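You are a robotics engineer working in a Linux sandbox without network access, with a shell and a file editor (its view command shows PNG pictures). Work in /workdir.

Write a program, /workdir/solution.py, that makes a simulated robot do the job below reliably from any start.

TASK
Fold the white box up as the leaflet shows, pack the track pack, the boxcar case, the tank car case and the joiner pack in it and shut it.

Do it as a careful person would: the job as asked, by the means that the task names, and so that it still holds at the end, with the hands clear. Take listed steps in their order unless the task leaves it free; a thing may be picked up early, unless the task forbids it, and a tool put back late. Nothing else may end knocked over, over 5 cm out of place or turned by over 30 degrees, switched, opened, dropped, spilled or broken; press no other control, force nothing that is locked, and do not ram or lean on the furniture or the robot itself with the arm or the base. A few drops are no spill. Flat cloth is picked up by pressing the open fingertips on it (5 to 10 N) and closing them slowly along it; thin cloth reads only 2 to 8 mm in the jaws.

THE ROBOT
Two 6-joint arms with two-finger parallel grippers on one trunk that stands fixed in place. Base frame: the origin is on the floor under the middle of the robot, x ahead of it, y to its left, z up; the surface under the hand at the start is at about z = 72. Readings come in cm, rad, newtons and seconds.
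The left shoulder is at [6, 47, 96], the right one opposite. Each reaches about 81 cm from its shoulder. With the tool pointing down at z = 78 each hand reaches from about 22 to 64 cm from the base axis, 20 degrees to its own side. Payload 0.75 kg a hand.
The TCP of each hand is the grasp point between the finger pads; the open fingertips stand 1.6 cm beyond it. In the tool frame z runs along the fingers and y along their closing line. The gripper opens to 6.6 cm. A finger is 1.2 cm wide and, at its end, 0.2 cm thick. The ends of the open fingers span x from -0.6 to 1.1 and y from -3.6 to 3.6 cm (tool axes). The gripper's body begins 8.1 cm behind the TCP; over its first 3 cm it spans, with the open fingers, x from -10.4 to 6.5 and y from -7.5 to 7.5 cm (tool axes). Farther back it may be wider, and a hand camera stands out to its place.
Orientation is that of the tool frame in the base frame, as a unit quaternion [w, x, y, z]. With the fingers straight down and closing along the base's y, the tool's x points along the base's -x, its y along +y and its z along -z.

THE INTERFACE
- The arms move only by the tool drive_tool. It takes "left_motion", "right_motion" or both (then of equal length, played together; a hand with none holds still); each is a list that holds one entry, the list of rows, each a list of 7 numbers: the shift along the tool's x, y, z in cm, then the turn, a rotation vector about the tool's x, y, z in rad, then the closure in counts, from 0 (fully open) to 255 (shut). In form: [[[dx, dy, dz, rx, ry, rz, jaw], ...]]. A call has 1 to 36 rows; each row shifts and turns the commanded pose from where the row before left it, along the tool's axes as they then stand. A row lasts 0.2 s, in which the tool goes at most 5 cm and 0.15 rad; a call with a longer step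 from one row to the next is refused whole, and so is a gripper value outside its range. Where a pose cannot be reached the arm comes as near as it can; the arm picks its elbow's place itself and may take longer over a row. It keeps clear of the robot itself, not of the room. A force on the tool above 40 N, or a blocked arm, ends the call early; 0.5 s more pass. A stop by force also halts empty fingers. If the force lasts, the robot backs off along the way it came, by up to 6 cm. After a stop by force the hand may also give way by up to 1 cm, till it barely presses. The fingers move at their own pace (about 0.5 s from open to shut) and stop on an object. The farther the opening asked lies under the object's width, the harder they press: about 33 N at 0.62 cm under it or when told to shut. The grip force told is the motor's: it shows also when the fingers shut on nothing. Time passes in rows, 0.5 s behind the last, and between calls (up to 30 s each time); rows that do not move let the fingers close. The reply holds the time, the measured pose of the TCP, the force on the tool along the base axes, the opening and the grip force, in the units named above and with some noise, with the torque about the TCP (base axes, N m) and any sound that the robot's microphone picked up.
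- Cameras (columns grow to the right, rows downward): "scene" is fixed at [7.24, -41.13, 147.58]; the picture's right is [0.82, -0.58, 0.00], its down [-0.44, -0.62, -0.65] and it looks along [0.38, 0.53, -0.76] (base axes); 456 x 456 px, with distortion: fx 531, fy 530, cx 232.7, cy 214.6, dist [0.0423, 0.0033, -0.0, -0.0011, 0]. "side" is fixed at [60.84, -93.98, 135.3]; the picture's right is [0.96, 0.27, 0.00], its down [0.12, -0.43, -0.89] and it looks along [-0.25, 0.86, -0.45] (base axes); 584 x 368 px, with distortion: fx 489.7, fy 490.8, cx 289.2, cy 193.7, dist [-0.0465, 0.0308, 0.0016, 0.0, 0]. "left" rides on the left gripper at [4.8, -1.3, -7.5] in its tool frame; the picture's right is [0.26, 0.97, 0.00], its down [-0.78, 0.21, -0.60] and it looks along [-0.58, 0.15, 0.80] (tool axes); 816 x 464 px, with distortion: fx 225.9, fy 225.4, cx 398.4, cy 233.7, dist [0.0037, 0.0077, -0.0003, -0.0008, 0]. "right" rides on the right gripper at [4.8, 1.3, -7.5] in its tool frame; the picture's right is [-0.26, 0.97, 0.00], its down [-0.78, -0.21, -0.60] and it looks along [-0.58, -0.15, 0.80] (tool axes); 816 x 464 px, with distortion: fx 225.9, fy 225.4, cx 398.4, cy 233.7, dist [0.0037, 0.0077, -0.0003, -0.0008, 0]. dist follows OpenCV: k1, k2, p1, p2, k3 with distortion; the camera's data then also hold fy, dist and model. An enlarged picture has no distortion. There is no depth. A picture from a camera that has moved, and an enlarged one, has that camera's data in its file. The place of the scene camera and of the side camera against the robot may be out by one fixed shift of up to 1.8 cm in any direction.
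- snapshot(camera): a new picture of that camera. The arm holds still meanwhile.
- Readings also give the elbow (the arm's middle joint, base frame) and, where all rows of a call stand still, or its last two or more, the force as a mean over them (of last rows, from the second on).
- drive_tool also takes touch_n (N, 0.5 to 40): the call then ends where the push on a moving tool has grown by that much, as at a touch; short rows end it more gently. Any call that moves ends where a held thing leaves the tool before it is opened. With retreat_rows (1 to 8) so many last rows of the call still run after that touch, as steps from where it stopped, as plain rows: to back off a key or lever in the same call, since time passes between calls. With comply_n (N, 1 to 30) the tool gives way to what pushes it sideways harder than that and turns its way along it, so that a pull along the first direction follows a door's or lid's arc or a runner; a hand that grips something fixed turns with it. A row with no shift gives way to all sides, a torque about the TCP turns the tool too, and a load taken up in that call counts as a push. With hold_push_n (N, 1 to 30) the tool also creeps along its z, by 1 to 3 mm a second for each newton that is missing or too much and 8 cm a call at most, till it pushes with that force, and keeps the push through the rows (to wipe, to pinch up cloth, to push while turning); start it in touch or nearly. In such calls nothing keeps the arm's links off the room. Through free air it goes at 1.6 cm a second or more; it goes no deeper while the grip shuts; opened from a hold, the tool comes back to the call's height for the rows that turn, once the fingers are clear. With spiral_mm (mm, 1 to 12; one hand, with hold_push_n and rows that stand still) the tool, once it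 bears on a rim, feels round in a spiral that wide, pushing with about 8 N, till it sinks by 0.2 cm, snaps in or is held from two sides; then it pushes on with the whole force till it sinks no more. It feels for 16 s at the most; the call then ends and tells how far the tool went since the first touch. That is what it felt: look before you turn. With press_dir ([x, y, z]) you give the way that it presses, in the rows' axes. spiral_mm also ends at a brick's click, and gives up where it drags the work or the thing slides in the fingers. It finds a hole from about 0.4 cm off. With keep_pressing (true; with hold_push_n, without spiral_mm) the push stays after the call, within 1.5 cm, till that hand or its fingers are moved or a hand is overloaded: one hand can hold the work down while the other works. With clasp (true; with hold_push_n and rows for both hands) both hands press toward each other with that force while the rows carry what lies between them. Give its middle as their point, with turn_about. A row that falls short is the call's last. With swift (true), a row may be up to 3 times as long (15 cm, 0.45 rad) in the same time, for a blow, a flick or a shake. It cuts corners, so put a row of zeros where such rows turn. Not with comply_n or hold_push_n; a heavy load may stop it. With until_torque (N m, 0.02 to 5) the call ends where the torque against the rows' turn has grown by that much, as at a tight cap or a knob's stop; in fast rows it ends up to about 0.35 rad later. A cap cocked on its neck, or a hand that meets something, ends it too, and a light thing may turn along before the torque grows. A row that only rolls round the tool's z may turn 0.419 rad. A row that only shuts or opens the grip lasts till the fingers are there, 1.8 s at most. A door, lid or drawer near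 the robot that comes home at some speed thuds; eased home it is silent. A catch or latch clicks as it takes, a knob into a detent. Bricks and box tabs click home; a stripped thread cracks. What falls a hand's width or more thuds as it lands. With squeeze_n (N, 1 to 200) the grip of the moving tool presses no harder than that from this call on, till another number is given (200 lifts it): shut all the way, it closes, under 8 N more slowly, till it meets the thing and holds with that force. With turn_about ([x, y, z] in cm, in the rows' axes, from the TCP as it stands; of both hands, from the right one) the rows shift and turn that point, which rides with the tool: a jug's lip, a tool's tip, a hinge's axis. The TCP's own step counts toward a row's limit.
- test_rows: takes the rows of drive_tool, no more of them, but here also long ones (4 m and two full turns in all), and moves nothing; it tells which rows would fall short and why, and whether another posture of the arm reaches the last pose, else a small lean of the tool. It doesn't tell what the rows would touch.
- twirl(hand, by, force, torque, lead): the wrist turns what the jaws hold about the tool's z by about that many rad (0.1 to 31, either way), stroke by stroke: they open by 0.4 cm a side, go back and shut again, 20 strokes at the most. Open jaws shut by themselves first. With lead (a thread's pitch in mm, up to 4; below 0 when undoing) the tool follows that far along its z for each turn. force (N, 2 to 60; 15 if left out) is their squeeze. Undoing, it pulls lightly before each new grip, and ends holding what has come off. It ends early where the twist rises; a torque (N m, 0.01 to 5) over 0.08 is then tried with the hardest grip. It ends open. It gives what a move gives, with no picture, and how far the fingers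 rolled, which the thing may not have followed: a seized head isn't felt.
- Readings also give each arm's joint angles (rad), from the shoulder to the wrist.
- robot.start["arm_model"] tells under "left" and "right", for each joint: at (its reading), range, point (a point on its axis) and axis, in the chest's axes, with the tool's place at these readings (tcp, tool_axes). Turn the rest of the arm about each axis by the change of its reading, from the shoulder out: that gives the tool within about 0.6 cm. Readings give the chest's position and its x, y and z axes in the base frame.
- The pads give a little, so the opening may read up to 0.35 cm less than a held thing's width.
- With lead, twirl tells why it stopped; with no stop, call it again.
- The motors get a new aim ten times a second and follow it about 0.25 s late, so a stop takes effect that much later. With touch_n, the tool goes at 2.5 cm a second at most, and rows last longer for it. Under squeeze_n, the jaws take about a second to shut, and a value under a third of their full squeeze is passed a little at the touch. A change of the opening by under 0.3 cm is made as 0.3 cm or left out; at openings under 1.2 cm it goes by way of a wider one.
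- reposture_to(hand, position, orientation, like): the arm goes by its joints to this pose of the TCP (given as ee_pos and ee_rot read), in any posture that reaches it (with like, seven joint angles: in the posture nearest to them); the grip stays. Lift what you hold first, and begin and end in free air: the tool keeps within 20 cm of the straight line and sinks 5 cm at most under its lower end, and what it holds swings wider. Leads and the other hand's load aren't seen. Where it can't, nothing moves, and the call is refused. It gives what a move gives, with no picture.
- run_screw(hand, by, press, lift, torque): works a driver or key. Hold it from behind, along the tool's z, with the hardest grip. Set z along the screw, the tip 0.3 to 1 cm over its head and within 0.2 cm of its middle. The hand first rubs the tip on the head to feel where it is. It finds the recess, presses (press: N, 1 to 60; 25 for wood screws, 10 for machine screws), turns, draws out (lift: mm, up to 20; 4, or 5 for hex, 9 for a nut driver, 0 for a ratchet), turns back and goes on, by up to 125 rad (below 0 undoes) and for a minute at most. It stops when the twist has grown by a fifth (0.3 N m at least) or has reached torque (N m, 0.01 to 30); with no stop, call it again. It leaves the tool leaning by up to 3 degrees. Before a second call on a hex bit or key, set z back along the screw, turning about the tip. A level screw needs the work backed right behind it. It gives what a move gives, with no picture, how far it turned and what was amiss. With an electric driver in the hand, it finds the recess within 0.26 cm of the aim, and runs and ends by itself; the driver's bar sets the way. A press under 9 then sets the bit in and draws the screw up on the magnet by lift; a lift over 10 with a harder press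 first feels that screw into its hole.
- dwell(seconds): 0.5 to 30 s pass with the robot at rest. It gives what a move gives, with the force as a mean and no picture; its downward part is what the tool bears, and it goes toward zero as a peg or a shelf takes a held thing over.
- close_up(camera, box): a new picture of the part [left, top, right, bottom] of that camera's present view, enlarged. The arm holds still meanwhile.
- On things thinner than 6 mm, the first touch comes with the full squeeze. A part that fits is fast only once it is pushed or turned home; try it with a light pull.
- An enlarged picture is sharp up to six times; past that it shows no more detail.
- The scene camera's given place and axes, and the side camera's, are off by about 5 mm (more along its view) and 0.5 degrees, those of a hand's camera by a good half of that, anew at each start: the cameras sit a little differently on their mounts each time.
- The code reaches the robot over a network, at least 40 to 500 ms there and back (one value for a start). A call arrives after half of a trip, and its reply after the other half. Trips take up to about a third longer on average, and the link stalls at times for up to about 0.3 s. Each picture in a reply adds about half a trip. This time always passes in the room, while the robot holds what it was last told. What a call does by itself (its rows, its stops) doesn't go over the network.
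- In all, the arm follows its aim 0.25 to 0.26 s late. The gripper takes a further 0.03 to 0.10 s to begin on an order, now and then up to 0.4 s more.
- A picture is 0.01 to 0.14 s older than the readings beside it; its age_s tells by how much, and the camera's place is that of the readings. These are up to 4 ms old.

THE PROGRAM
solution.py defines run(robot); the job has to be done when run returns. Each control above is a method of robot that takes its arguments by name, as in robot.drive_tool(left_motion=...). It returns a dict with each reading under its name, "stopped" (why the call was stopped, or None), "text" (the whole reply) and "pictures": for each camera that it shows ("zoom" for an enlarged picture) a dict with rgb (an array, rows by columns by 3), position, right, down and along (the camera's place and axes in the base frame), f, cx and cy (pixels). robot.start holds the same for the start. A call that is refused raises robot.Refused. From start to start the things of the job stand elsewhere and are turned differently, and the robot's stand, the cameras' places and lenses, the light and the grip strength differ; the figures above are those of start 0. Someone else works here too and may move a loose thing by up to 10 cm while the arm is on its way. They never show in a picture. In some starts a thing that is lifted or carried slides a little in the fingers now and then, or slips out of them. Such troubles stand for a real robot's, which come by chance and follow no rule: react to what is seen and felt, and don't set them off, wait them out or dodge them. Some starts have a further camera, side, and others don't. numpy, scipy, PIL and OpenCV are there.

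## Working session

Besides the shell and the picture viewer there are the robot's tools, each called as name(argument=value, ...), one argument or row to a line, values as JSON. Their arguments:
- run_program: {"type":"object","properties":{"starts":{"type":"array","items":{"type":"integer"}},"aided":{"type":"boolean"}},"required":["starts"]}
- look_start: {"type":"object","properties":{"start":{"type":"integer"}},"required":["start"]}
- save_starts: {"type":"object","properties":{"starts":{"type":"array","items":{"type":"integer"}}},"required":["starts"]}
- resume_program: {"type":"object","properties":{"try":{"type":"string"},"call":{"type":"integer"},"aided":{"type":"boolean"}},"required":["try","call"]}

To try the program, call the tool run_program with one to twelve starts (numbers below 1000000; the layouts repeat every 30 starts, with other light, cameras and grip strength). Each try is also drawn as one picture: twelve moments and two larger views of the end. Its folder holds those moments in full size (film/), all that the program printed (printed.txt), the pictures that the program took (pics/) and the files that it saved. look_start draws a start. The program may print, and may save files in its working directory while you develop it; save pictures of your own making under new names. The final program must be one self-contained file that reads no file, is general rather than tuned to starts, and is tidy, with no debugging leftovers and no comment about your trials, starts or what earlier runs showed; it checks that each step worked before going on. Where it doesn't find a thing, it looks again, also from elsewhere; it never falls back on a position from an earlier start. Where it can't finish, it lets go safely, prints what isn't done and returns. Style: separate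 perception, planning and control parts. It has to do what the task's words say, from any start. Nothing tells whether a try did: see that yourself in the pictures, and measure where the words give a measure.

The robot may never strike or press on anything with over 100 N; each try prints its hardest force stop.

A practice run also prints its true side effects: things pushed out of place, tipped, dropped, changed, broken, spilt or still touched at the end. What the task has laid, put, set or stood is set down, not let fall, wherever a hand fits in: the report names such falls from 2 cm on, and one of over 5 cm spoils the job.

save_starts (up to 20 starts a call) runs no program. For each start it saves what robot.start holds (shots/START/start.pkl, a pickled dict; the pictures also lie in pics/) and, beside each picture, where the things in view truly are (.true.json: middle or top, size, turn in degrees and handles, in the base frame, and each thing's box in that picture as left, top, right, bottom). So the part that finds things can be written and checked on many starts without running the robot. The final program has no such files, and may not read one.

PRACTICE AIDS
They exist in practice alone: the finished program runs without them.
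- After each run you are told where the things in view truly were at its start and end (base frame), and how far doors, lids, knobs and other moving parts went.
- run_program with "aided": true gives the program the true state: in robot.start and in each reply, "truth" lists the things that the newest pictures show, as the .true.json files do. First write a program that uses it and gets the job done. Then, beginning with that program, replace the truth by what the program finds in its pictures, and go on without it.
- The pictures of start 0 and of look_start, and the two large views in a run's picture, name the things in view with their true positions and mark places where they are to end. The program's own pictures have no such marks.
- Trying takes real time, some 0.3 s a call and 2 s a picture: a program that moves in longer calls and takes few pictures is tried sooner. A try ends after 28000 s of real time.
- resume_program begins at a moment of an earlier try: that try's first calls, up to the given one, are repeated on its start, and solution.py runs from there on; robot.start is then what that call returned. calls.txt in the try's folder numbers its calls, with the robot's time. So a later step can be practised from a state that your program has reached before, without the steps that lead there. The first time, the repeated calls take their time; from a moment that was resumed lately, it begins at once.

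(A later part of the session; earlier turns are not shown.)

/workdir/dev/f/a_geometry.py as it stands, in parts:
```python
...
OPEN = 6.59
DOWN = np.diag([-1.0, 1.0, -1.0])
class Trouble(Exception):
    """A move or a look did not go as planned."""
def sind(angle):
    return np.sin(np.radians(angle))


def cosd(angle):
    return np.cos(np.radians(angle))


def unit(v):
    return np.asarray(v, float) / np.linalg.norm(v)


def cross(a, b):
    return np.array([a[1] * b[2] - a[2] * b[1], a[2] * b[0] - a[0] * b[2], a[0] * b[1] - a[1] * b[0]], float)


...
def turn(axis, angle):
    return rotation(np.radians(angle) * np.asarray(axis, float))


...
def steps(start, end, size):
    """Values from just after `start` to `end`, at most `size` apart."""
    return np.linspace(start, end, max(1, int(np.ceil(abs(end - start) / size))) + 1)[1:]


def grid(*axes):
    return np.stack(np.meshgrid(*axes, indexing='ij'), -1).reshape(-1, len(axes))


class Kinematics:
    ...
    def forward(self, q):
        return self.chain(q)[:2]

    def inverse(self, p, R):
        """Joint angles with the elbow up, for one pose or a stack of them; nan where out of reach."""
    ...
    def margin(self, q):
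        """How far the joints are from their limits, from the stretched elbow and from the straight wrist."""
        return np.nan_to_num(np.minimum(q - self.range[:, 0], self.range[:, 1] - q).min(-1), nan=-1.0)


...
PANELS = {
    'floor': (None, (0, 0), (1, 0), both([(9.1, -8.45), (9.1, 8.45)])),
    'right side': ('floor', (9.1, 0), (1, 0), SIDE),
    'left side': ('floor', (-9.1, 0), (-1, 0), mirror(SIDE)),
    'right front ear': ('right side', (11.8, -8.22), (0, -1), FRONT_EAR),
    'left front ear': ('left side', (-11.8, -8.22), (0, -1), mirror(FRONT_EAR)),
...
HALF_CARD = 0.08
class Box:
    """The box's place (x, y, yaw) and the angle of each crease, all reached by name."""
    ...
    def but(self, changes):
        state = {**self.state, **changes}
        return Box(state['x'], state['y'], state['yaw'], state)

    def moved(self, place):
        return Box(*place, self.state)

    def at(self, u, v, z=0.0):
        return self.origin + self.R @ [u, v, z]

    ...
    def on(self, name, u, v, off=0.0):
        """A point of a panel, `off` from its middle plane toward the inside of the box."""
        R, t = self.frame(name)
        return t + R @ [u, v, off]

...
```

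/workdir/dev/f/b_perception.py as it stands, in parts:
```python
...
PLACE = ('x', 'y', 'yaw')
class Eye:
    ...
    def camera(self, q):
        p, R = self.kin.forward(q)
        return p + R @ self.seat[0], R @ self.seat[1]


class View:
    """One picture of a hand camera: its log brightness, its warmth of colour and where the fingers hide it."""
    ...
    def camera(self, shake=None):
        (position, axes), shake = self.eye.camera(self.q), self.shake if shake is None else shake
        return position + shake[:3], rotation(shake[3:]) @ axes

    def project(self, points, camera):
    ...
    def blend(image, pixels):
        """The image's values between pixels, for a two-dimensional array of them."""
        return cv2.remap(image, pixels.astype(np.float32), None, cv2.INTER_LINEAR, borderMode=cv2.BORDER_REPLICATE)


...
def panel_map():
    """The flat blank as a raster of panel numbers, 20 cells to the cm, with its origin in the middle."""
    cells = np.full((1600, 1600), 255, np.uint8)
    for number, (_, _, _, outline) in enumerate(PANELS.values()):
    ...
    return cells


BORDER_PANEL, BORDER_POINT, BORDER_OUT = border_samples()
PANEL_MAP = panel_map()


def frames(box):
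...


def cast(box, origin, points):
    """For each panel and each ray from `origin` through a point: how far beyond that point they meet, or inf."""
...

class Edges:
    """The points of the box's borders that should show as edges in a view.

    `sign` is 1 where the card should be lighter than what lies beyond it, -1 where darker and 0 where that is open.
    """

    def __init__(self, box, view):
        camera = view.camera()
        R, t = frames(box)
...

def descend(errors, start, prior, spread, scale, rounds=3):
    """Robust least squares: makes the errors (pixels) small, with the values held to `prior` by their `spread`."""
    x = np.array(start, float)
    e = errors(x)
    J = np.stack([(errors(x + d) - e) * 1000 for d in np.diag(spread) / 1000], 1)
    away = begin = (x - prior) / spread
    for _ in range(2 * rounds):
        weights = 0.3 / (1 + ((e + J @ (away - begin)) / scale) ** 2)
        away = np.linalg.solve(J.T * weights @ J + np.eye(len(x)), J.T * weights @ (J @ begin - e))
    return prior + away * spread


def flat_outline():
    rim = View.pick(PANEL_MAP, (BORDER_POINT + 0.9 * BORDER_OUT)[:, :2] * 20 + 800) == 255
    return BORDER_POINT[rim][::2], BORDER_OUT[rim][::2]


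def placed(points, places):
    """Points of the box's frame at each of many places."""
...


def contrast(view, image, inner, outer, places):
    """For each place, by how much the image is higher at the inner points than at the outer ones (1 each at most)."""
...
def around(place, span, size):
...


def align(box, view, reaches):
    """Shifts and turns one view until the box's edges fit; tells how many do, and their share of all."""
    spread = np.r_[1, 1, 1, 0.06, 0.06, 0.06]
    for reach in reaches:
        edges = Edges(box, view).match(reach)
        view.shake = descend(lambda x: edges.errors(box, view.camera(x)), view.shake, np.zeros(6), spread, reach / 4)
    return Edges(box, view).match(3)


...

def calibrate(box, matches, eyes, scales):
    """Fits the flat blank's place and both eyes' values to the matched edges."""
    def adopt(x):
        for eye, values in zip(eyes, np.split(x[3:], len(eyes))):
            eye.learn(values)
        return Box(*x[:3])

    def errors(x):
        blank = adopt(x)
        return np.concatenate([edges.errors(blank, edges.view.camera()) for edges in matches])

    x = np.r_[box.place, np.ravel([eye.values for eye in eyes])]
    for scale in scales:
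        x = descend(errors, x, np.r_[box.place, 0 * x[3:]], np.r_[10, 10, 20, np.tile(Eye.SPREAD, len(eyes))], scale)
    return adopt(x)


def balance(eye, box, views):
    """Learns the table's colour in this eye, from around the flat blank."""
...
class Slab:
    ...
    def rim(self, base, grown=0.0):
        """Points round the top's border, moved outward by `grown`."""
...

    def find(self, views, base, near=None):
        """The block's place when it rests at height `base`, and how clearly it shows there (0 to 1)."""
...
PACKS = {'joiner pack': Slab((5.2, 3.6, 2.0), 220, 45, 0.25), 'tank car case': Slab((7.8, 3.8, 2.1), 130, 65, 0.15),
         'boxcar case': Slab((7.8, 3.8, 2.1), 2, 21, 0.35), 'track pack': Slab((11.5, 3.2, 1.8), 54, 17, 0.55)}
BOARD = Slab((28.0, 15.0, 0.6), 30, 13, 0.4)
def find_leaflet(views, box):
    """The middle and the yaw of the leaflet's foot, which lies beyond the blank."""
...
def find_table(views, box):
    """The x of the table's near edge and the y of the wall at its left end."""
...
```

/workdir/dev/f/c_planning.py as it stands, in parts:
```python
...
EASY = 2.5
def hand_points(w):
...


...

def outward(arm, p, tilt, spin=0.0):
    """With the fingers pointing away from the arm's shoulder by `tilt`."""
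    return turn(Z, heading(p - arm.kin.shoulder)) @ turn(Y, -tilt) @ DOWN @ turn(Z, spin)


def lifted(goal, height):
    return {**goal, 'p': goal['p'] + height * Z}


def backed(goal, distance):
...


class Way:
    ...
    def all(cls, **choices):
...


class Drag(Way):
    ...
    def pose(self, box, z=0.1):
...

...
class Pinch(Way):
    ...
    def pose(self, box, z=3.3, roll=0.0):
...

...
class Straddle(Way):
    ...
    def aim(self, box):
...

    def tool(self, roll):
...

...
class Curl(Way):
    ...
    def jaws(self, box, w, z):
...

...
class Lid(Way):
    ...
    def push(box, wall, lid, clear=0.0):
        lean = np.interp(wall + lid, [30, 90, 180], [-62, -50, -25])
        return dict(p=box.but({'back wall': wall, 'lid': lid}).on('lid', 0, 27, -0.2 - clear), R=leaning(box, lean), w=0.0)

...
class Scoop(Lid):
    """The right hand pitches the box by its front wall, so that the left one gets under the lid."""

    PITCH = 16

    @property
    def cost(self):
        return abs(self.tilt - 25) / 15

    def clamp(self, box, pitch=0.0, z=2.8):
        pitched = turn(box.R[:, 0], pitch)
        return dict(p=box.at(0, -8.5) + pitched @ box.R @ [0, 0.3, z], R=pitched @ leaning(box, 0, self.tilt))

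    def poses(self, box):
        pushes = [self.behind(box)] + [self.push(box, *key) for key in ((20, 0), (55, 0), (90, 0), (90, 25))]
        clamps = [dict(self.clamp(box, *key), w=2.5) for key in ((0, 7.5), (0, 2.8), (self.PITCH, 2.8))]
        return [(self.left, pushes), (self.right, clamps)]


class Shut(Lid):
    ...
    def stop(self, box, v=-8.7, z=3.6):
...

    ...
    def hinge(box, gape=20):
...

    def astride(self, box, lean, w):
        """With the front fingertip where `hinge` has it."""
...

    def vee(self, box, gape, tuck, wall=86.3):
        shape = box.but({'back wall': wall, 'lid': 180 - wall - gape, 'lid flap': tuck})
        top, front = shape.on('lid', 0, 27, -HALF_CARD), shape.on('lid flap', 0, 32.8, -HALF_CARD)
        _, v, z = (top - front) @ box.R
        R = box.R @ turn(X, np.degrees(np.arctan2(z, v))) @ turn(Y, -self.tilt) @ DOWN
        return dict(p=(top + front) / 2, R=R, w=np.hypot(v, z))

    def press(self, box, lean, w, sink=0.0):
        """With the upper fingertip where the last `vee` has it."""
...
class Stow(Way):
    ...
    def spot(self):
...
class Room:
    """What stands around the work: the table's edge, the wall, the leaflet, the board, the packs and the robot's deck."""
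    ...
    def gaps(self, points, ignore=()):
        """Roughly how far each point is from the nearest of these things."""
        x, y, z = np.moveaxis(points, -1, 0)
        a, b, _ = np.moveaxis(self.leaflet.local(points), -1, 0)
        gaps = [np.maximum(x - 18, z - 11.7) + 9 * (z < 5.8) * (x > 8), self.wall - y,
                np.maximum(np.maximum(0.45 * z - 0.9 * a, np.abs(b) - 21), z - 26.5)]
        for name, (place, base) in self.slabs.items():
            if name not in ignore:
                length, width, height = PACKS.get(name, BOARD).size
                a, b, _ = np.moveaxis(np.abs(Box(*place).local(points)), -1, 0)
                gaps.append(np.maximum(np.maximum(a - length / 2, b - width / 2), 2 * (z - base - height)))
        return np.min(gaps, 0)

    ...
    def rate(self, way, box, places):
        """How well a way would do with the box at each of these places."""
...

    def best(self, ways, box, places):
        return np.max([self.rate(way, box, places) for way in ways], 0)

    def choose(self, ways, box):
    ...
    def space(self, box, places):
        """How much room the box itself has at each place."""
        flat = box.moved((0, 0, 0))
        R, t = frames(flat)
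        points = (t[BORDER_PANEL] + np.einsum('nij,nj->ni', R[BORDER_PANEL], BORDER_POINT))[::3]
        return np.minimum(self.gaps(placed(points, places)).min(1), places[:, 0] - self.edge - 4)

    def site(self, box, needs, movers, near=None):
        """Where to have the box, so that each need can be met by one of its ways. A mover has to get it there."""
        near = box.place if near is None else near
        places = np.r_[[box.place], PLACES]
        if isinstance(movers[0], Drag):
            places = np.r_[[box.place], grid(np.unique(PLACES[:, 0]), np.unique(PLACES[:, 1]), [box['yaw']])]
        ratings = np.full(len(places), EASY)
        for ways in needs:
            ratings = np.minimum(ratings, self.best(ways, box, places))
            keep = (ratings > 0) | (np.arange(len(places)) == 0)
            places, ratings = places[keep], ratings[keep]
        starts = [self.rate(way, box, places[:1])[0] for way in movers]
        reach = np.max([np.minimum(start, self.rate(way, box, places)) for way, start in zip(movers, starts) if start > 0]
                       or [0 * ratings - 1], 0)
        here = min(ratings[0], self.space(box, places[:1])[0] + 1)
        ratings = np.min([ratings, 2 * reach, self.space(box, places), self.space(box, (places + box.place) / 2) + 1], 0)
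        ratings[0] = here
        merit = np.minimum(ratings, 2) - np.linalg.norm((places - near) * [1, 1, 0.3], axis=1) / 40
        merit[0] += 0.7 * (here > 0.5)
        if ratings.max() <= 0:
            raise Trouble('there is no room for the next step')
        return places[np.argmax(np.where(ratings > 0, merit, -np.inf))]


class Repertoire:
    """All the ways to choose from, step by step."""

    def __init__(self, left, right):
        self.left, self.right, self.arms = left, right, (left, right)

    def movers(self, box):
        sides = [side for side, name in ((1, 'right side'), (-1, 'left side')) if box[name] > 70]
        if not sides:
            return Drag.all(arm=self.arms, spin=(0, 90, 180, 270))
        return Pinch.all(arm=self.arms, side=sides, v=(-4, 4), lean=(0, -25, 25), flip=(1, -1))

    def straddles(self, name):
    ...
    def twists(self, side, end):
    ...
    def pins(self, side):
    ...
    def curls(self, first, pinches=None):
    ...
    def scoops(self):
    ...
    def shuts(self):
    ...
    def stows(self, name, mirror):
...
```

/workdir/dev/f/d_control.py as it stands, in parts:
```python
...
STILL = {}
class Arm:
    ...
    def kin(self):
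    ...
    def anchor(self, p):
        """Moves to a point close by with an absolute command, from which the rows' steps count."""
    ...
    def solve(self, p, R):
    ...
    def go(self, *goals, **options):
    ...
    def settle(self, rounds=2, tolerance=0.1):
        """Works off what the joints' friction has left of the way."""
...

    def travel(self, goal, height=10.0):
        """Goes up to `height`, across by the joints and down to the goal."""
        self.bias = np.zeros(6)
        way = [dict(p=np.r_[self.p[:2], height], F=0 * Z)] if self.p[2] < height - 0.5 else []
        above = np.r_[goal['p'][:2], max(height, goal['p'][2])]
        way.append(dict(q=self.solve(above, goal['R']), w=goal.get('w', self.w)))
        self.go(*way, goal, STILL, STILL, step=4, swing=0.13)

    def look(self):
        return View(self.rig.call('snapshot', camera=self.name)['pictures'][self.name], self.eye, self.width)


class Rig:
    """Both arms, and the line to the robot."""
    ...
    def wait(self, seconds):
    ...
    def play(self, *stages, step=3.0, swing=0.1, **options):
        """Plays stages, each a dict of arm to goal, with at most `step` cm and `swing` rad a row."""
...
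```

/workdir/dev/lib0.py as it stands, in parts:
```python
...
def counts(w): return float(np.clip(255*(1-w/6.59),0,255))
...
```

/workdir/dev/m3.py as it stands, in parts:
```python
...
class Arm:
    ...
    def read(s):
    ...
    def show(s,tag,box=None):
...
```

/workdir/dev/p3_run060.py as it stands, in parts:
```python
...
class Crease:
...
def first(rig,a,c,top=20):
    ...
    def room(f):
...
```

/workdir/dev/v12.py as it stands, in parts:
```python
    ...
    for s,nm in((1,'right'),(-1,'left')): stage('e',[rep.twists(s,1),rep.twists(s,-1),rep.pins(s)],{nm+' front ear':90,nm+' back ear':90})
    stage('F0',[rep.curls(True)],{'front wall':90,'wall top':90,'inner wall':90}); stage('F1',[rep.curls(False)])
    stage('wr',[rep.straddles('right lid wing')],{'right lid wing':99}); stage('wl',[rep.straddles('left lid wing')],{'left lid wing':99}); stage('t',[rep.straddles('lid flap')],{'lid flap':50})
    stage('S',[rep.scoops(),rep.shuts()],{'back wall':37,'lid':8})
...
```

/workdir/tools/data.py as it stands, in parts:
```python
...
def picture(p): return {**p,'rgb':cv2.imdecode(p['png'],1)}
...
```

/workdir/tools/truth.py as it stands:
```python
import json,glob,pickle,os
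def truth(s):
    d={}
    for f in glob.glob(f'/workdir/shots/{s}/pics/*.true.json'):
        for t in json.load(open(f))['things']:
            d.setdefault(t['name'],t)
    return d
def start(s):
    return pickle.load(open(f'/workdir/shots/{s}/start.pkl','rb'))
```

```bash
cd /workdir; python3 - <<'E'
s=open('dev/f/b_perception.py').read()
old=s[s.index('class Edges'):s.index('def descend')]
new='''def border(box, local=BORDER_POINT, panel=BORDER_PANEL):
    R, t = frames(box)
    return t[panel] + np.einsum('nij,nj->ni', R[panel], local)


def family(names):
    """Which points of the border belong to these panels or to those that hang on them."""
    members = set(names)
    for name, (parent, *_) in PANELS.items():
        members |= {name} if parent in members else set()
    return np.array([name in members for name in PANELS])[BORDER_PANEL]


class Edges:
    """The points of the box's borders that should show as edges in a view.

    `sign` is 1 where the card should be lighter than what lies beyond it, -1 where darker and 0 where that is open.
    Distances across an edge count in grains: a pixel from afar, a millimetre from near.
    """

    def __init__(self, box, view, anywhere=False):
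        camera, (R, t) = view.camera(), frames(box)
        face = np.sign(((camera[0] - t) * R[..., 2]).sum(1))
        normals = R[..., 2] * face[:, None]
        local = BORDER_POINT + 0.6 * HALF_CARD * face[BORDER_PANEL, None] * Z
        points, normal = border(box, local), normals[BORDER_PANEL]
        distance = np.linalg.norm(points - camera[0], axis=1)
        facing = (normal * (camera[0] - points)).sum(1) / distance
        index = np.flatnonzero((anywhere | view.pick(view.free, view.project(points, camera))) & (facing > 0.12))
        out = np.einsum('nij,nj->ni', R[BORDER_PANEL], BORDER_OUT)
        behind = cast(box, camera[0], (points + 0.45 * out)[index])
        beyond, alone = normals[behind.argmin(0)], np.isinf(behind.min(0, initial=np.inf))
        keep = cast(box, camera[0], (points - 0.2 * out)[index]).min(0) > -0.45
        keep &= alone | ((normal[index] * beyond).sum(1) < cosd(30))
        step = (normal[index, 2] - np.where(alone, 0.1, beyond[:, 2]))[keep]
        self.view, self.index, self.sign = view, index[keep], np.sign(step) * (np.abs(step) > 0.45)
        self.local, self.out, points = local[self.index], out[self.index], points[self.index]
        self.pixels = view.project(points, camera)
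        along = view.project(points + 0.05 * np.cross(self.out, normal[self.index]), camera) - self.pixels
        length = np.linalg.norm(along, axis=1) + 1e-9
        across = along[:, ::-1] * [1, -1] / length[:, None]
        outward = ((view.project(points + 0.05 * self.out, camera) - self.pixels) * across).sum(1)
        self.across, self.weight = across * np.where(outward < 0, -1, 1)[:, None], np.minimum(3 * length, 1)
        self.grain = np.hypot(0.8, 0.07 * view.picture['f'] / distance[self.index])

    def points(self, box):
        return border(box, self.local, BORDER_PANEL[self.index])

    def match(self, reach):
        """Looks up to `reach` grains to either side of each point for the edge."""
        offsets, stride = np.arange(-reach - 2, reach + 2.1, 0.5), self.across * self.grain[:, None]
        lines = self.pixels[:, None] + offsets[:, None] * stride[:, None]
        light, free = self.view.blend(self.view.light, lines), self.view.pick(self.view.free, lines)
        drop = (light[:, :-4] - light[:, 4:]) * (free[:, :-4] & free[:, 4:])
        strength, offsets = np.where(self.sign[:, None] == 0, np.abs(drop), self.sign[:, None] * drop), offsets[2:-2]
        peaks = (strength[:, 1:-1] >= strength[:, :-2]) & (strength[:, 1:-1] > strength[:, 2:])
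        merit = np.minimum(strength[:, 1:-1], 0.3) * peaks / (1 + (offsets[1:-1] / reach) ** 2)
        rows, best = np.arange(len(lines)), merit.argmax(1) + 1
        a, b, c = (strength[rows, best + k] for k in (-1, 0, 1))
        self.merit, self.offset = merit.max(1), offsets[best] + 0.25 * (a - c) / np.minimum(a - 2 * b + c, -1e-6)
        self.found, self.targets = self.merit > 0.05, self.pixels + self.offset[:, None] * stride
        self.agreeing = self.found & (np.abs(self.offset) < 1.6)
        return self

    def errors(self, box, camera):
        off = ((self.view.project(self.points(box), camera) - self.targets) * self.across).sum(1)
        return (off / self.grain * np.sqrt(self.weight))[self.found]

    def support(self):
        return (self.weight * (np.minimum(self.merit / 0.12, 1) - 0.4)).sum()

    def convincing(self):
        return self.agreeing.sum() > 25 and self.agreeing.mean() > 0.55


'''
s=s.replace(old,new)
s=s.replace('''        return cv2.remap(image,''','''        if not pixels.size:
            return np.zeros(pixels.shape[:2])
        return cv2.remap(image,''')
old=s[s.index('def align'):s.index('def calibrate')]
new='''def align(box, view):
    """The edges that match once the view has been shifted and turned to fit the box."""
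    for reach in (12, 9, 6, 4, 3, 3):
        edges = Edges(box, view).match(reach)
        view.shake = descend(lambda x: edges.errors(box, view.camera(x)), view.shake, np.zeros(6),
                             np.r_[1, 1, 1, 0.06, 0.06, 0.06], reach / 4)
    edges = Edges(box, view).match(3)
    view.shake = np.zeros(6)
    return edges


def find_blank(views):
    """The flat blank's rough place, and its edges as matched in each view."""
    axes = np.arange(22, 64, 1.5), np.arange(-10, 52, 1.5), np.arange(-60, 61, 4.0)
    places, (points, out) = grid(*axes), flat_outline()
    scores = [contrast(view, view.broad / 0.3, points - out, points + out, places) for view in views]
    cubes = [score.reshape([len(axis) for axis in axes]) for score in scores]
    best = places[sum(ndimage.maximum_filter(cube, (7, 7, 5)) + ndimage.maximum_filter(cube, 3) for cube in cubes).argmax()]
    near = (np.abs(places - best) <= [7.5, 7.5, 12]).all(1)
    return Box(*best), [align(Box(*places[near][score[near].argmax()]), view) for view, score in zip(views, scores)]


def locate(box, views, loose, span, size):
    """The box at the place, within `span` of its last one, where its settled panels stand out best."""
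    places, band, scores = around(box.place, span, size), 0.8 * size[0], 0
    for view in views:
        edges = Edges(box, view, anywhere=True)
        use = (edges.sign != 0) & ~family(loose)[edges.index]
        points, out = box.local(edges.points(box))[use][::2], (edges.out @ box.R * edges.sign[:, None])[use][::2]
        scores = scores + contrast(view, view.broad / 0.3, points - band * out, points + band * out, places)
    return box.moved(places[np.argmax(scores - 0.01 * np.linalg.norm(places - box.place, axis=1))])


def refine(box, views, names, reaches):
    """Fits the box's place and the named creases to the edges near where they are expected."""
    keys = [*PLACE, *names]
    spread = np.r_[0.5, 0.5, 2, [6] * len(names), np.tile([0.0015] * 3, len(views))]
    x = prior = np.r_[[box[key] for key in keys], np.zeros(3 * len(views))]

    def errors(x):
        shape, shakes = box.but(dict(zip(keys, x))), x[len(keys):].reshape(-1, 3)
        return np.concatenate([m.errors(shape, m.view.camera(np.r_[0, 0, 0, shake])) for m, shake in zip(matches, shakes)])

    for reach in reaches:
        matches = [Edges(box, view).match(reach) for view in views]
        x = descend(errors, x, prior, spread, reach / 4)
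        box = box.but(dict(zip(keys, x)))
    return box


def support(box, views, reach):
    return sum(Edges(box, view).match(reach).support() for view in views)


def scan(box, views, ranges):
    """The box with these creases at the angles, within their ranges, that the views bear out best."""
    size, reach = (3.0, 2.5) if len(ranges) == 1 else (6.0, 7)
    tries = grid(*(np.arange(low, high + 1, size) for low, high in ranges.values()))
    scores, shapes = np.array([support(box.but(dict(zip(ranges, angles))), views, reach) for angles in tries]), []
    for _ in range(3):
        best = tries[scores.argmax()]
        scores[np.abs(tries - best).max(1) < 1.5 * size] = -np.inf
        shapes.append(refine(box.but(dict(zip(ranges, best))), views, ranges, (reach + 1, 3)))
    return max(shapes, key=lambda shape: support(shape, views, 2))


def track(box, views, groups, wide=False):
    """Finds the box again. Each of the groups is a dict of creases that may have moved, with their ranges."""
    loose = [name for ranges in groups for name in ranges]
    if wide:
        box = locate(box, views, loose, (13.5, 13.5, 45), (1.5, 1.5, 5))
    box = refine(locate(box, views, loose, (2.4, 2.4, 8), (0.6, 0.6, 2)), views, (), (5, 3))
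    for ranges in groups:
        box = scan(box, views, ranges)
    return refine(box, views, loose, (3, 2))


def agreement(box, views, names=None):
    """The share of the expected edges that the views show: of the named panels, or else of all those that must be clear.

    It is taken over the edges that run along u and along v apart, and the lesser one counts.
    """
    matches = [Edges(box, view).match(2) for view in views]
    index, weight, sign, agreeing = (np.concatenate([getattr(m, key) for m in matches])
                                     for key in ('index', 'weight', 'sign', 'agreeing'))
    if names:
        weight = weight * np.isin(BORDER_PANEL[index], [list(PANELS).index(name) for name in names])
        return weight @ agreeing / (weight.sum() + 2)
    lengthwise = np.abs(np.concatenate([m.out for m in matches]) @ box.R[:, 0]) > 0.7
    return min((part @ agreeing + 4) / (part.sum() + 4) for part in weight * (sign > 0) * [lengthwise, ~lengthwise])


'''
s=s.replace(old,new)
open('dev/f/b_perception.py','w').write(s)

s=open('dev/f/c_planning.py').read()
s=s.replace("gaps = [np.maximum(x - 18, z - 11.7) + 9 * (z < 5.8) * (x > 8), self.wall - y,","deck = np.maximum(x - 18, z - 11.7)\n        gaps = [np.where((z < 5.8) & (x > 9), np.maximum(deck, 1), deck), self.wall - y,")
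s=s.replace('''        flat = box.moved((0, 0, 0))
        R, t = frames(flat)
        points = (t[BORDER_PANEL] + np.einsum('nij,nj->ni', R[BORDER_PANEL], BORDER_POINT))[::3]
''','''        points = border(box.moved((0, 0, 0)))[::3]
''')
s=s.replace("merit[0] += 0.7 * (here > 0.5)","merit[0] += 0.4")
s=s.replace('''class Repertoire:''','''def overhead(hands, box, gap):
    """Whether each of a stack of hands (as points) keeps `gap` above whatever of the box is near it."""
    tall = border(box)[::3]
    tall = tall[tall[:, 2] > hands[..., 2].min() - gap]
    near = np.linalg.norm(hands[..., None, :2] - tall[:, :2], axis=-1) < 7
    return ~(near & (hands[..., None, 2] < tall[:, 2] + gap)).any((1, 2))


def route(room, box, arm, goal):
    """Goals that lead the hand up, across by its joints and down to the goal, clear of the box and of the room."""
    w = goal.get('w', arm.w)

    def above(p, R, height, inward):
        for extra in (0, 2, 4, 7):
            point = np.r_[p[:2], max(p[2], height)] + (inward + extra) * unit((arm.kin.shoulder - p) * [1, 1, 0])
            q = arm.kin.inverse(point, R)
            if arm.kin.margin(q) > 0:
                return dict(q=q, w=w)
        raise Trouble(f'the {arm.name} hand finds no way up from {np.round(p)}')

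    def clearance(stops):
        path = [a['q'] + (b['q'] - a['q']) * t for a, b in zip(stops, stops[1:]) for t in np.linspace(0, 1, 9)]
        hands = np.array([p + hand_points(max(w, arm.w)) @ R.T for p, R in map(arm.kin.forward, path)])
        return min(room.gaps(hands).min(), hands[..., 2].min() - 3, 1) - 2 * (not overhead(hands, box, 1.5).all())

    ends, options = ((arm.p, arm.R), (goal['p'], goal['R'])), []
    for height, inward in ((7, 0), (10, 0), (15, 0), (12, 8), (22, 0), (22, 8), (29, 8)):
        stops = [above(*end, height, 0) for end in ends]
        stops[1:1] = [above(*end, height, inward) for end in ends if inward]
        options.append((clearance(stops), stops))
        if options[-1][0] >= 1:
            break
    first, *rest = max(options, key=lambda option: option[0])[1]
    return [dict(p=arm.kin.forward(first['q'])[0], F=0 * Z), *rest, goal]


class Lookouts:
    """Poses from which an arm can look at the table."""

    def __init__(self, arm, room):
        p = grid(np.arange(24, 63, 6.0), np.arange(-34, 61, 6.0), (9.5, 15, 23))
        bearings = Rotation.from_euler('z', np.arctan2(*(p - arm.kin.shoulder).T[1::-1])[:, None]).as_matrix()
        stances = [turn(Z, swing) @ turn(Y, -tilt) @ DOWN @ turn(Z, spin) for spin in range(-150, 151, 50)
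                   for tilt, swing in ((0, 0), (25, 0), (25, 55), (25, -55), (45, 0), (45, 35), (45, -35))]
        p, R = np.tile(p, (len(stances), 1)), np.concatenate([bearings @ stance for stance in stances])
        ease, q = room.ease(arm, p, R, OPEN)
        hands = p[:, None] + hand_points(OPEN) @ np.swapaxes(R, 1, 2)
        fine = (ease > 2) & (hands[..., 2].min(1) > 7.5) & (np.abs(q[:, 3]) < 1.3)
        self.arm, self.p, self.R, self.q, self.hands = arm, p[fine], R[fine], q[fine], hands[fine]

    def sights(self, points, sample):
        """From each pose: the lines of sight to these points, and which of them a view like `sample` would show."""
        position, axes = self.arm.eye.seat
        lines = (points - (self.p + self.R @ position)[:, None]).astype(np.float32)
        pixels = sample.project(lines @ (self.R @ axes).astype(np.float32), (np.float32(0), np.eye(3, dtype=np.float32)))
        inner = np.pad(~sample.fingers[12:-12, 12:-12], 12)
        return lines, sample.pick(inner, pixels)

    def seconds(self, q):
        change = np.abs(self.q - q)
        return np.maximum(3 * change[:, :3].sum(1), change[:, 3:].sum(1))

    def pick(self, merit, box, taken):
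        """The best pose that keeps off the box and off the other hand."""
        for k in np.argsort(-merit)[:600]:
            if overhead(self.hands[k:k + 1], box, 2.5)[0] and np.linalg.norm(self.hands[k][:, None] - taken, axis=2).min() > 12:
                return k
        raise Trouble(f'the {self.arm.name} hand has nowhere to look from')

    def goals(self, picks):
        return [dict(p=self.p[k], R=self.R[k], w=OPEN) for k in picks]

    def varied(self, box, sample, count):
        """Views of the flat blank in postures as unlike as can be."""
        _, seen = self.sights(placed(flat_outline()[0][::3], box.place[None])[0], sample)
        fine = np.flatnonzero(seen.sum(1) >= min(24, np.percentile(seen.sum(1), 90)))
        q = self.q[fine] * [2, 2, 2, 1, 1, 0.6]
        picks = [np.linalg.norm(q - q.mean(0), axis=1).argmin()]
        while len(picks) < count:
            picks.append(np.linalg.norm(q[:, None] - q[picks], axis=2).min(1).argmax())
        rest, order = list(fine[picks]), []
        while rest:
            order.append(rest.pop(self.seconds(self.q[order[-1]] if order else self.arm.q)[rest].argmin()))
        return self.goals(order)

    def telling(self, box, names, sample, taken, count, distance=0):
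        """Views that together tell most about the box's place and the named creases, for the way that they take."""
        folded = np.array([abs(box[name]) > 30 for name in PANELS])[BORDER_PANEL]
        use = np.flatnonzero(RIM | folded)[::5]
        points, (R, _) = border(box)[use], frames(box)
        normals, tangents = R[BORDER_PANEL[use], :, 2], np.einsum('nij,nj->ni', R[BORDER_PANEL[use]], np.cross(BORDER_OUT[use], Z))
        nudges = {'x': 0.1, 'y': 0.1, 'yaw': 0.5, **dict.fromkeys(names, 1.5)}
        motions = np.array([border(box.but({key: box[key] + size}))[use] - points for key, size in nudges.items()], np.float32)
        lines, seen = self.sights(points, sample)
        ranges, planes = np.linalg.norm(lines, axis=2), np.cross(lines, tangents.astype(np.float32))
        seen &= (np.abs((lines * normals).sum(2)) > 0.25 * ranges) & (ranges > distance)
        gains = seen / np.hypot(ranges / 300, 0.08) / (np.linalg.norm(planes, axis=2) + 0.3 * ranges)
        J = np.einsum('cni,kni->ckn', planes * gains[..., None], motions)
        facts, known, picks = J @ np.swapaxes(J, 1, 2), np.eye(len(nudges)), []
        for _ in range(count):
            merit = np.linalg.slogdet(known + facts)[1] - 0.5 * self.seconds(self.q[picks[-1]] if picks else self.arm.q)
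            for k in picks:
                merit[np.linalg.norm(self.p - self.p[k], axis=1) < 10] = -np.inf
            picks.append(self.pick(merit, box, taken))
            known = known + facts[picks[-1]]
        return self.goals(picks)

    def over(self, points, box, sample, taken, count):
        """Steep views of as many of these points as can be had, from places apart."""
        lines, seen = self.sights(points, sample)
        ranges, picks = np.linalg.norm(lines, axis=2), []
        worth = seen * (-lines[..., 2] / ranges) * np.minimum(1, 28 / ranges)
        need = np.ones(len(points))
        for _ in range(count):
            merit = worth @ need / len(points) - 0.015 * self.seconds(self.q[picks[-1]] if picks else self.arm.q)
            for k in picks:
                merit[np.linalg.norm(self.p - self.p[k], axis=1) < 10] = -np.inf
            picks.append(self.pick(merit, box, taken))
            need = need * (1 - 0.6 * worth[picks[-1]])
        return self.goals(picks)


class Repertoire:''')
s=s.replace(s[s.index('def outward'):s.index('def lifted')],'')
open('dev/f/c_planning.py','w').write(s)
s=open('dev/f/b_perception.py').read()
s=s.replace("PANEL_MAP = panel_map()\n","PANEL_MAP = panel_map()\nRIM = View.pick(PANEL_MAP, (BORDER_POINT + 0.9 * BORDER_OUT)[:, :2] * 20 + 800) == 255\n")
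s=s.replace('''    rim = View.pick(PANEL_MAP, (BORDER_POINT + 0.9 * BORDER_OUT)[:, :2] * 20 + 800) == 255
    return BORDER_POINT[rim][::2], BORDER_OUT[rim][::2]''','''    return BORDER_POINT[RIM][::2], BORDER_OUT[RIM][::2]''')
open('dev/f/b_perception.py','w').write(s)
s=open('dev/f/d_control.py').read()
old=s[s.index('    def travel'):s.index('    def look')]
s=s.replace(old,'''    def travel(self, goals):
        self.bias = np.zeros(6)
        self.go(*goals, STILL, STILL, step=4, swing=0.13)

    def hand(self):
        return self.p + hand_points(self.w) @ self.R.T

''')
open('dev/f/d_control.py','w').write(s)
E
cat > dev/f/e_job.py <<'E'
# ======================================================================================================================
# The job
# ======================================================================================================================

PRESS = 20
GAP = 0.55
ANY_ANGLE = {name: (-45, 125) if 'ear' in name else (-3, 125) for name in PANELS if name != 'floor'}


def springback(angle):
    """Where a crease comes to rest after it was bent this far."""
    return max(0.0, 0.58 * (angle - 12))


class Bench:
    """Knows where everything is, and gets hands and box to where the steps need them."""

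    def __init__(self, robot):
        self.rig = Rig(robot)
        self.left, self.right = self.arms = self.rig.arms
        self.ways = Repertoire(*self.arms)
        self.box = self.room = None
        self.views, self.samples, self.lookouts = [], {}, {}

    def other(self, arm):
        return self.right if arm is self.left else self.left

    def travel(self, arm, goal):
        arm.travel(route(self.room, self.box, arm, goal))

    def park(self, arm):
        goal = dict(p=np.array([29.0, 47.0 if arm is self.left else -36.0, 25.0]), R=DOWN, w=OPEN)
        if np.linalg.norm(arm.p - goal['p']) > 3:
            self.travel(arm, goal)

    def looks(self, arm, goals):
        views = []
        for goal in goals:
            self.travel(arm, goal)
            views.append(arm.look())
        return views

    def first_looks(self, shift):
        views = []
        for x, ys, spins in ((36, (30, -20), (0, 0)), (40, (25, -22), (-90, 90)), (40, (42, -5), (70, -70))):
            goals = {arm: dict(q=arm.solve(np.array([x, y, 24.0]) + shift, turn(Z, spin) @ DOWN), w=OPEN)
                     for arm, y, spin in zip(self.arms, ys, spins)}
            self.rig.play(goals, STILL, STILL, step=4, swing=0.13)
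            views += [arm.look() for arm in self.arms]
        self.samples = dict(zip(self.arms, views))
        return views

    def survey(self, attempt):
        """Finds the flat blank, and calibrates both arms on it. Then maps what stands around it."""
        eyes = [arm.eye for arm in self.arms]
        views = self.first_looks(np.array([-3.0, 4.0, 1.0]) * (0, 1, -1)[attempt % 3])
        box, matches = find_blank(views)
        matches = [edges for edges in matches if edges.convincing()]
        if len(matches) < 2:
            raise Trouble('the flat box is not to be seen')
        self.box = calibrate(box, matches, eyes, (8, 3, 1, 1))
        self.map_room(views)
        for arm in self.arms:
            self.park(self.other(arm))
            for goal in self.lookouts[arm].varied(self.box, self.samples[arm], 8):
                views += self.looks(arm, [goal])
                matches += [edges for edges in [align(self.box, views[-1])] if edges.convincing()]
                self.box = calibrate(self.box, matches, eyes, (3, 1))
        for reach in (3, 2):
            matches = [Edges(self.box, view).match(reach) for view in views]
            self.box = calibrate(self.box, matches, eyes, (0.7,))
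        if any(sum(edges.convincing() for edges in matches if edges.view.eye is eye) < 7 for eye in eyes):
            raise Trouble('the views of the flat box do not agree')
        self.map_room(views)

    def map_room(self, views):
        for arm in self.arms:
            balance(arm.eye, self.box, views)
            arm.p, arm.R = arm.kin.forward(arm.q)
        self.room = Room(*find_table(views, self.box), find_leaflet(views, self.box))
        for name, slab in {'board': BOARD, **PACKS}.items():
            base = 0 if slab is BOARD else BOARD.size[2]
            place, clearness = slab.find(views, base)
            if clearness > 0.2:
                self.room.slabs[name] = place, base
        self.lookouts = {arm: Lookouts(arm, self.room) for arm in self.arms}

    def observe(self, arm, *groups):
        """Looks at the box till its place and these creases (dicts of name to range) are known."""
        names, views = [name for ranges in groups for name in ranges], []
        for count, distance in ((2, 0), (2, 26), (2, 20)):
            goals = self.lookouts[arm].telling(self.box, names, self.samples[arm], self.other(arm).hand(), count, distance)
            views += self.looks(arm, goals)
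            for wide in (False, True)[:1 + (distance > 0)]:
                box = track(self.box, views, groups, wide)
                if agreement(box, views) > 0.6 and all(agreement(box, views, [name]) > 0.3 for name in names):
                    self.box, self.views = box, views
                    return
        raise Trouble('the box does not look as expected')

    def approach(self, arm, goal):
        """Goes to a pose above the work, and checks from there that the box is still where it was seen."""
        self.travel(arm, goal)
        view = arm.look()
        box = refine(self.box, [*self.views[:3], view], (), (3, 2))
        if agreement(box, [view]) < 0.45:
            raise Trouble('the box is no longer where it was')
        self.box = box

    def arrange(self, *needs, near=None):
        """Moves the box if it must be, so that each need can be met. Gives the best way for each."""
        for _ in range(4):
            here = self.box.place[None]
            if near is None and min(self.room.best(ways, self.box, here)[0] for ways in needs) > 0.9:
                break
            place = self.room.site(self.box, needs, self.ways.movers(self.box), near)
            if np.allclose(place, self.box.place):
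                break
            self.shift(place)
            near = None
        return [self.room.choose(ways, self.box) for ways in needs]

    def shift(self, place):
        ends = np.array([self.box.place, place])
        way = max(self.ways.movers(self.box), key=lambda way: self.room.rate(way, self.box, ends).min())
        arm, path = way.arm, [self.box.moved(ends[0] + (ends[1] - ends[0]) * t) for t in steps(0, 1, 0.25)]
        self.park(self.other(arm))
        if isinstance(way, Drag):
            self.approach(arm, way.pose(self.box, 6))
            arm.go(way.pose(self.box, 1.5), STILL)
            arm.settle()
            arm.go(dict(way.pose(self.box), F=-10 * Z), step=0.7)
            self.box = path[-1]
            arm.go(*map(way.pose, path), STILL, step=1.2)
            arm.go(dict(way.pose(self.box, 2), F=0 * Z))
        else:
            self.pinch(way)
            self.box = path[-1]
            arm.go(*[way.pose(box, 3.4) for box in path], STILL, STILL, step=1.5, swing=0.06)
            arm.settle()
            self.let_go(arm, 4.5)
        self.observe(arm)

    def pinch(self, way):
        arm = way.arm
        self.approach(arm, dict(backed(way.pose(self.box), 4.2), w=3.0))
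        arm.settle()
        arm.go(way.pose(self.box), step=1)
        arm.go(dict(w=0), STILL, squeeze_n=200)

    @staticmethod
    def let_go(arm, distance, w=2.5):
        arm.go(dict(w=w), STILL, dict(p=arm.p - distance * arm.R[:, 2], F=0 * Z), step=1.5)

    def withdraw(self):
        """Opens the jaws a little and draws both hands back from whatever they are at."""
        for arm in self.arms:
            for distance in (7, 4, 2):
                try:
                    if arm.p[2] < 20:
                        self.let_go(arm, distance, min(OPEN, max(arm.width, 1) + 1))
                    break
                except Trouble:
                    continue


class Job(Bench):
    def stance(self, way):
        """How far the outer fingertip stands beyond the flap's edge, and the tool's roll."""
        p, R = way.arm.pose()
        return way.out @ (p - way.crease) + way.arm.width / 2 - way.length, np.degrees(np.arcsin(R[:, 2] @ way.out))

    def catch(self, way, lean=-1.3):
        """Stands the open jaws astride a flat flap and closes them on its edge; gives the roll that they end at."""
        arm, p = way.arm, way.crease + way.out * (way.length + GAP - OPEN / 2)
        arm.go(dict(p=p + 0.8 * Z, R=way.tool(-3), w=OPEN), STILL, STILL)
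        arm.settle()
        for landing in range(3):
            arm.go(dict(p=p, F=-PRESS * Z), step=0.5)
            gap = self.stance(way)[0]
            if abs(gap - GAP) < 0.25 or landing == 2:
                break
            p = p + way.out * (GAP - gap)
            arm.go(dict(F=0 * Z), dict(p=p + 0.5 * Z), STILL)
        arm.go(dict(R=way.tool(lean)), STILL)
        roll, error = lean, lean - self.stance(way)[1]
        if abs(error) > 0.25:
            roll += 1.3 * error
            arm.go(dict(R=way.tool(roll)), STILL)
        sweep = [dict(R=way.tool(roll + 0.3 * k), p=p - way.out * gap / 2 * min(1, k / 4)) for k in range(1, 7)]
        arm.go(*[goal for move in [dict(w=way.length - 0.4), *sweep] for goal in (move, STILL)], squeeze_n=6)
        return roll + 1.8

    def lift_edge(self, way):
        """Raises a flat flap by the friction on its edge, far enough to leave it a little bent. Tells if the edge held."""
        arm, roll = way.arm, self.catch(way)
        w = arm.width
        inside, held = w / 2 - way.out @ (arm.p - way.crease), w > way.length + 0.05
        for top, squeeze in (2.5, 6), (5, 9), (8, 11), (13, 12), (20, 12):
            if held:
                arm.go(*[way.pose(inside, t, w) for t in steps(roll, top, 1.5)], squeeze_n=squeeze)
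                roll, held = top, arm.width > way.length - 0.2
        w = max(arm.width, way.length)
        arm.go(*[way.pose(inside, t, w) for t in steps(roll, min(roll, 7), 5)], dict(way.pose(inside, min(roll, 6), w + 0.5), w=w + 0.5),
               dict(way.pose(inside, 1, OPEN), w=OPEN), dict(way.pose(inside, 1, OPEN, 0.5), F=0 * Z))
        return roll > 8

    def rock(self, way, rest, limit, hold):
        """Rolls the hand over its inner fingertip, which bends a flap further; from half way up, shuts it to `limit`."""
        arm, length = way.arm, way.length
        inside, start = min(OPEN - 0.45 - length * cosd(rest), length - 0.45), min(2.0, rest - 5)
        height = length * sind(rest - start) - inside * sind(start)

        def lead(roll):
            return np.degrees(np.arcsin(min(1, (height + inside * sind(roll)) / length, sind(rest + (90 - rest) * roll / 46))))

        def span(roll):
            return inside * cosd(roll) + length * cosd(lead(roll))

        def gripping(roll):
            return dict(way.pose(inside, roll, span(roll)), w=span(roll) - np.interp(lead(roll), [45, 65], [0.9, 0.1]))

        tilt = max([10] + [roll for roll in range(10, 47) if roll + lead(roll) <= limit])
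        top = tilt + lead(tilt)
        arm.go(dict(way.pose(inside, start, OPEN, 0.6), w=OPEN), STILL, STILL, step=2)
        arm.settle(tolerance=0.12)
        arm.go(dict(way.pose(inside, start, OPEN), F=-PRESS * Z), step=0.5)
        arm.go(dict(gripping(start), w=span(start)), gripping(start), STILL, STILL, squeeze_n=9)
        arm.go(*map(gripping, steps(start, tilt, 3.5)))
        if hold and rest > 45:
            narrowest = inside * (cosd(tilt) - sind(tilt) * np.tan(np.radians(limit - 90 - tilt)))
            folds, top = [dict(way.pose(inside, tilt, w), w=w) for w in steps(span(tilt), max(0.3, narrowest), 0.35)], limit
            arm.go(*folds, STILL, STILL, squeeze_n=200)
            self.rig.wait(hold)
            arm.go(*folds[::-2])
        back = [roll for roll in steps(tilt, start, 5) if roll + lead(roll) > springback(top) + 12] or [tilt]
        loose = span(back[-1]) + 0.7
        arm.go(*map(gripping, back), dict(way.pose(inside, back[-1], loose), w=loose), dict(way.pose(inside, 1, OPEN), w=OPEN),
               dict(way.pose(inside, 1, OPEN, 0.6), F=0 * Z))
        return springback(top)

    def raise_flap(self, name, least, limit, hold=0):
        """Bends a flap that lies on the table, again and again, till it stays up at `least` or more."""
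        for _ in range(14):
            rest = self.box[name]
            if rest >= least:
                return
            way, = self.arrange(self.ways.straddles(name))
            self.park(self.other(way.arm))
            self.approach(way.arm, dict(way.aim(self.box).pose(1, 0, OPEN, 7), w=OPEN))
            way.aim(self.box)
            if rest < 4.5:
                expected = 6 * any(self.lift_edge(way) for _ in range(3))
            else:
                expected = self.rock(way, rest, limit + 2 * max(0, least + 3 - rest) * (rest > 78), hold)
            self.box = self.box.but({name: expected})
            ears = [{ear: (-45, 12)} for ear in PANELS if PANELS[ear][0] == name and expected > 70]
            self.observe(way.arm, {name: (max(-3, rest - 15), expected + 24)}, *ears)

    def raise_sides(self):
        for name in 'right side', 'left side':
            self.raise_flap(name, 85, 152, 10)

    def twist(self, way, top, hold):
        arm, rest = way.arm, self.box[way.name]
        self.approach(arm, dict(way.pose(self.box, rest, 7.5), w=3.0))
        arm.settle()
        arm.go(way.pose(self.box, rest), step=1)
        arm.go(dict(w=0), STILL, squeeze_n=200)
        box, self.box = self.box, self.box.but({way.name: 90})
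        arm.go(*[way.pose(box, angle) for angle in steps(rest, top, 7.5)], STILL, STILL, swing=0.14)
        self.rig.wait(hold)
        arm.go(*[way.pose(box, angle) for angle in steps(top, 92, 7.5)], dict(w=2.5), STILL, way.pose(box, 92, 7.5), swing=0.14)

    def fold_ears(self):
        for side, attempt in itertools.product((1, -1), range(4)):
            needs = [ways for ways in (self.ways.twists(side, end) for end in (-1, 1)) if not 85 < self.box[ways[0].name] < 99]
            if not needs:
                continue
            if attempt == 3:
                raise Trouble('the ears do not stay in')
            pin, *twists = self.arrange(self.ways.pins(side), *needs)
            if self.left.p[1] < self.box['y'] + 8:
                self.park(self.left)
            self.travel(pin.arm, lifted(pin.pose(self.box), 1.5))
            pin.arm.settle()
            pin.arm.go(dict(pin.pose(self.box), F=-10 * Z), step=0.7)
            for way in twists:
                self.twist(way, 80 if self.box[way.name] > 95 else 158 + 4 * attempt, 4)
            pin.arm.go(dict(F=0 * Z), backed(pin.pose(self.box), 6))
            self.park(pin.arm)
            self.observe(self.left, *[{way.name: (50, 125)} for way in twists])

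    def latch(self, way, box):
        """Squeezes the doubled wall and drags its inner half down, till both tabs have clicked into their slots."""
        arm, clicks = way.arm, self.rig.clicks
        arm.settle(3)
        for w, z in (1.8, 1.6), (1.3, 1.3), (0.95, 1.0), (0.6, 0.7):
            arm.go(way.jaws(box, w, z), STILL, STILL, step=0.3)
        arm.go(dict(w=0), STILL, STILL)
        for squeeze in 12, 20, 200, 12, 20, 200:
            arm.go(dict(w=1.0), STILL, way.jaws(box, 1.0, 2.0), STILL, STILL, step=0.5)
            arm.go(dict(w=0), STILL, STILL, squeeze_n=squeeze)
            arm.go(dict(p=arm.p - Z, F=-15 * Z), STILL, STILL, dict(F=0 * Z), step=0.3)
            if self.rig.clicks >= clicks + 2:
                return True
        return False

    def fold_front(self):
        shut = {'front wall': 90, 'wall top': 90, 'inner wall': 90}
        end = self.room.site(self.box.but(shut), [self.ways.curls(False)], self.ways.movers(self.box))
        pinch = self.room.choose(self.ways.curls(False), self.box.moved(end)).pinch
        self.arrange(self.ways.curls(True, [pinch]), near=end)
        way = self.room.choose(self.ways.curls(False, [pinch]), self.box.moved(end))
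        self.park(self.right)
        self.pinch(pinch)
        start = self.box
        self.left.go(pinch.pose(start, roll=way.TILT), STILL, STILL, step=1, swing=0.05)
        self.left.settle()
        self.travel(self.right, way.pose(start, way.UNDER[0]))
        self.right.settle()
        self.right.go(way.pose(start, way.UNDER[1]), STILL, STILL, step=0.7)
        self.right.settle()
        path = [(start.moved(start.place + (end - start.place) * key[0]), key) for key in way.RISE + way.OVER]
        self.box = start.but(shut).moved(end)
        self.rig.play(*[{self.left: pinch.pose(box), self.right: way.pose(box, key)} for box, key in path], STILL, STILL,
                      step=0.7, swing=0.06)
        clicked = self.latch(way, self.box)
        self.let_go(self.right, 9)
        self.let_go(self.left, 5)
        self.park(self.right)
        self.observe(self.left, {'front wall': (30, 105)})
        if not clicked or self.box['front wall'] < 80:
            raise Trouble('the front wall did not latch')

    def crease_lid(self):
        for name in 'right lid wing', 'left lid wing':
            self.raise_flap(name, 92, 165, 8)
        self.raise_flap('lid flap', 42, 104)

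    def raise_back(self):
        if self.box['back wall'] > 25:
            return
        way, = self.arrange(self.ways.scoops())
        left, right = self.arms
        self.park(left)
        self.approach(right, dict(way.clamp(self.box, z=7.5), w=2.5))
        box = self.box
        right.settle()
        right.go(way.clamp(box), step=1)
        right.settle()
        right.go(dict(w=0), STILL, squeeze_n=200)
        self.travel(left, way.behind(box))
        left.settle()
        right.go(way.clamp(box, way.PITCH), STILL, STILL, swing=0.05)
        left.go(dict(p=box.at(0, 26.5, 4.5)), step=1.5)
        self.box = box.but({'back wall': 37, 'lid': 8})
        self.rig.play(*[{left: way.push(box, wall, 0), right: way.clamp(box, way.PITCH * share)}
                        for wall, share in ((20, 1), (30, 1), (40, 0.5), (50, 0))], step=1.5)
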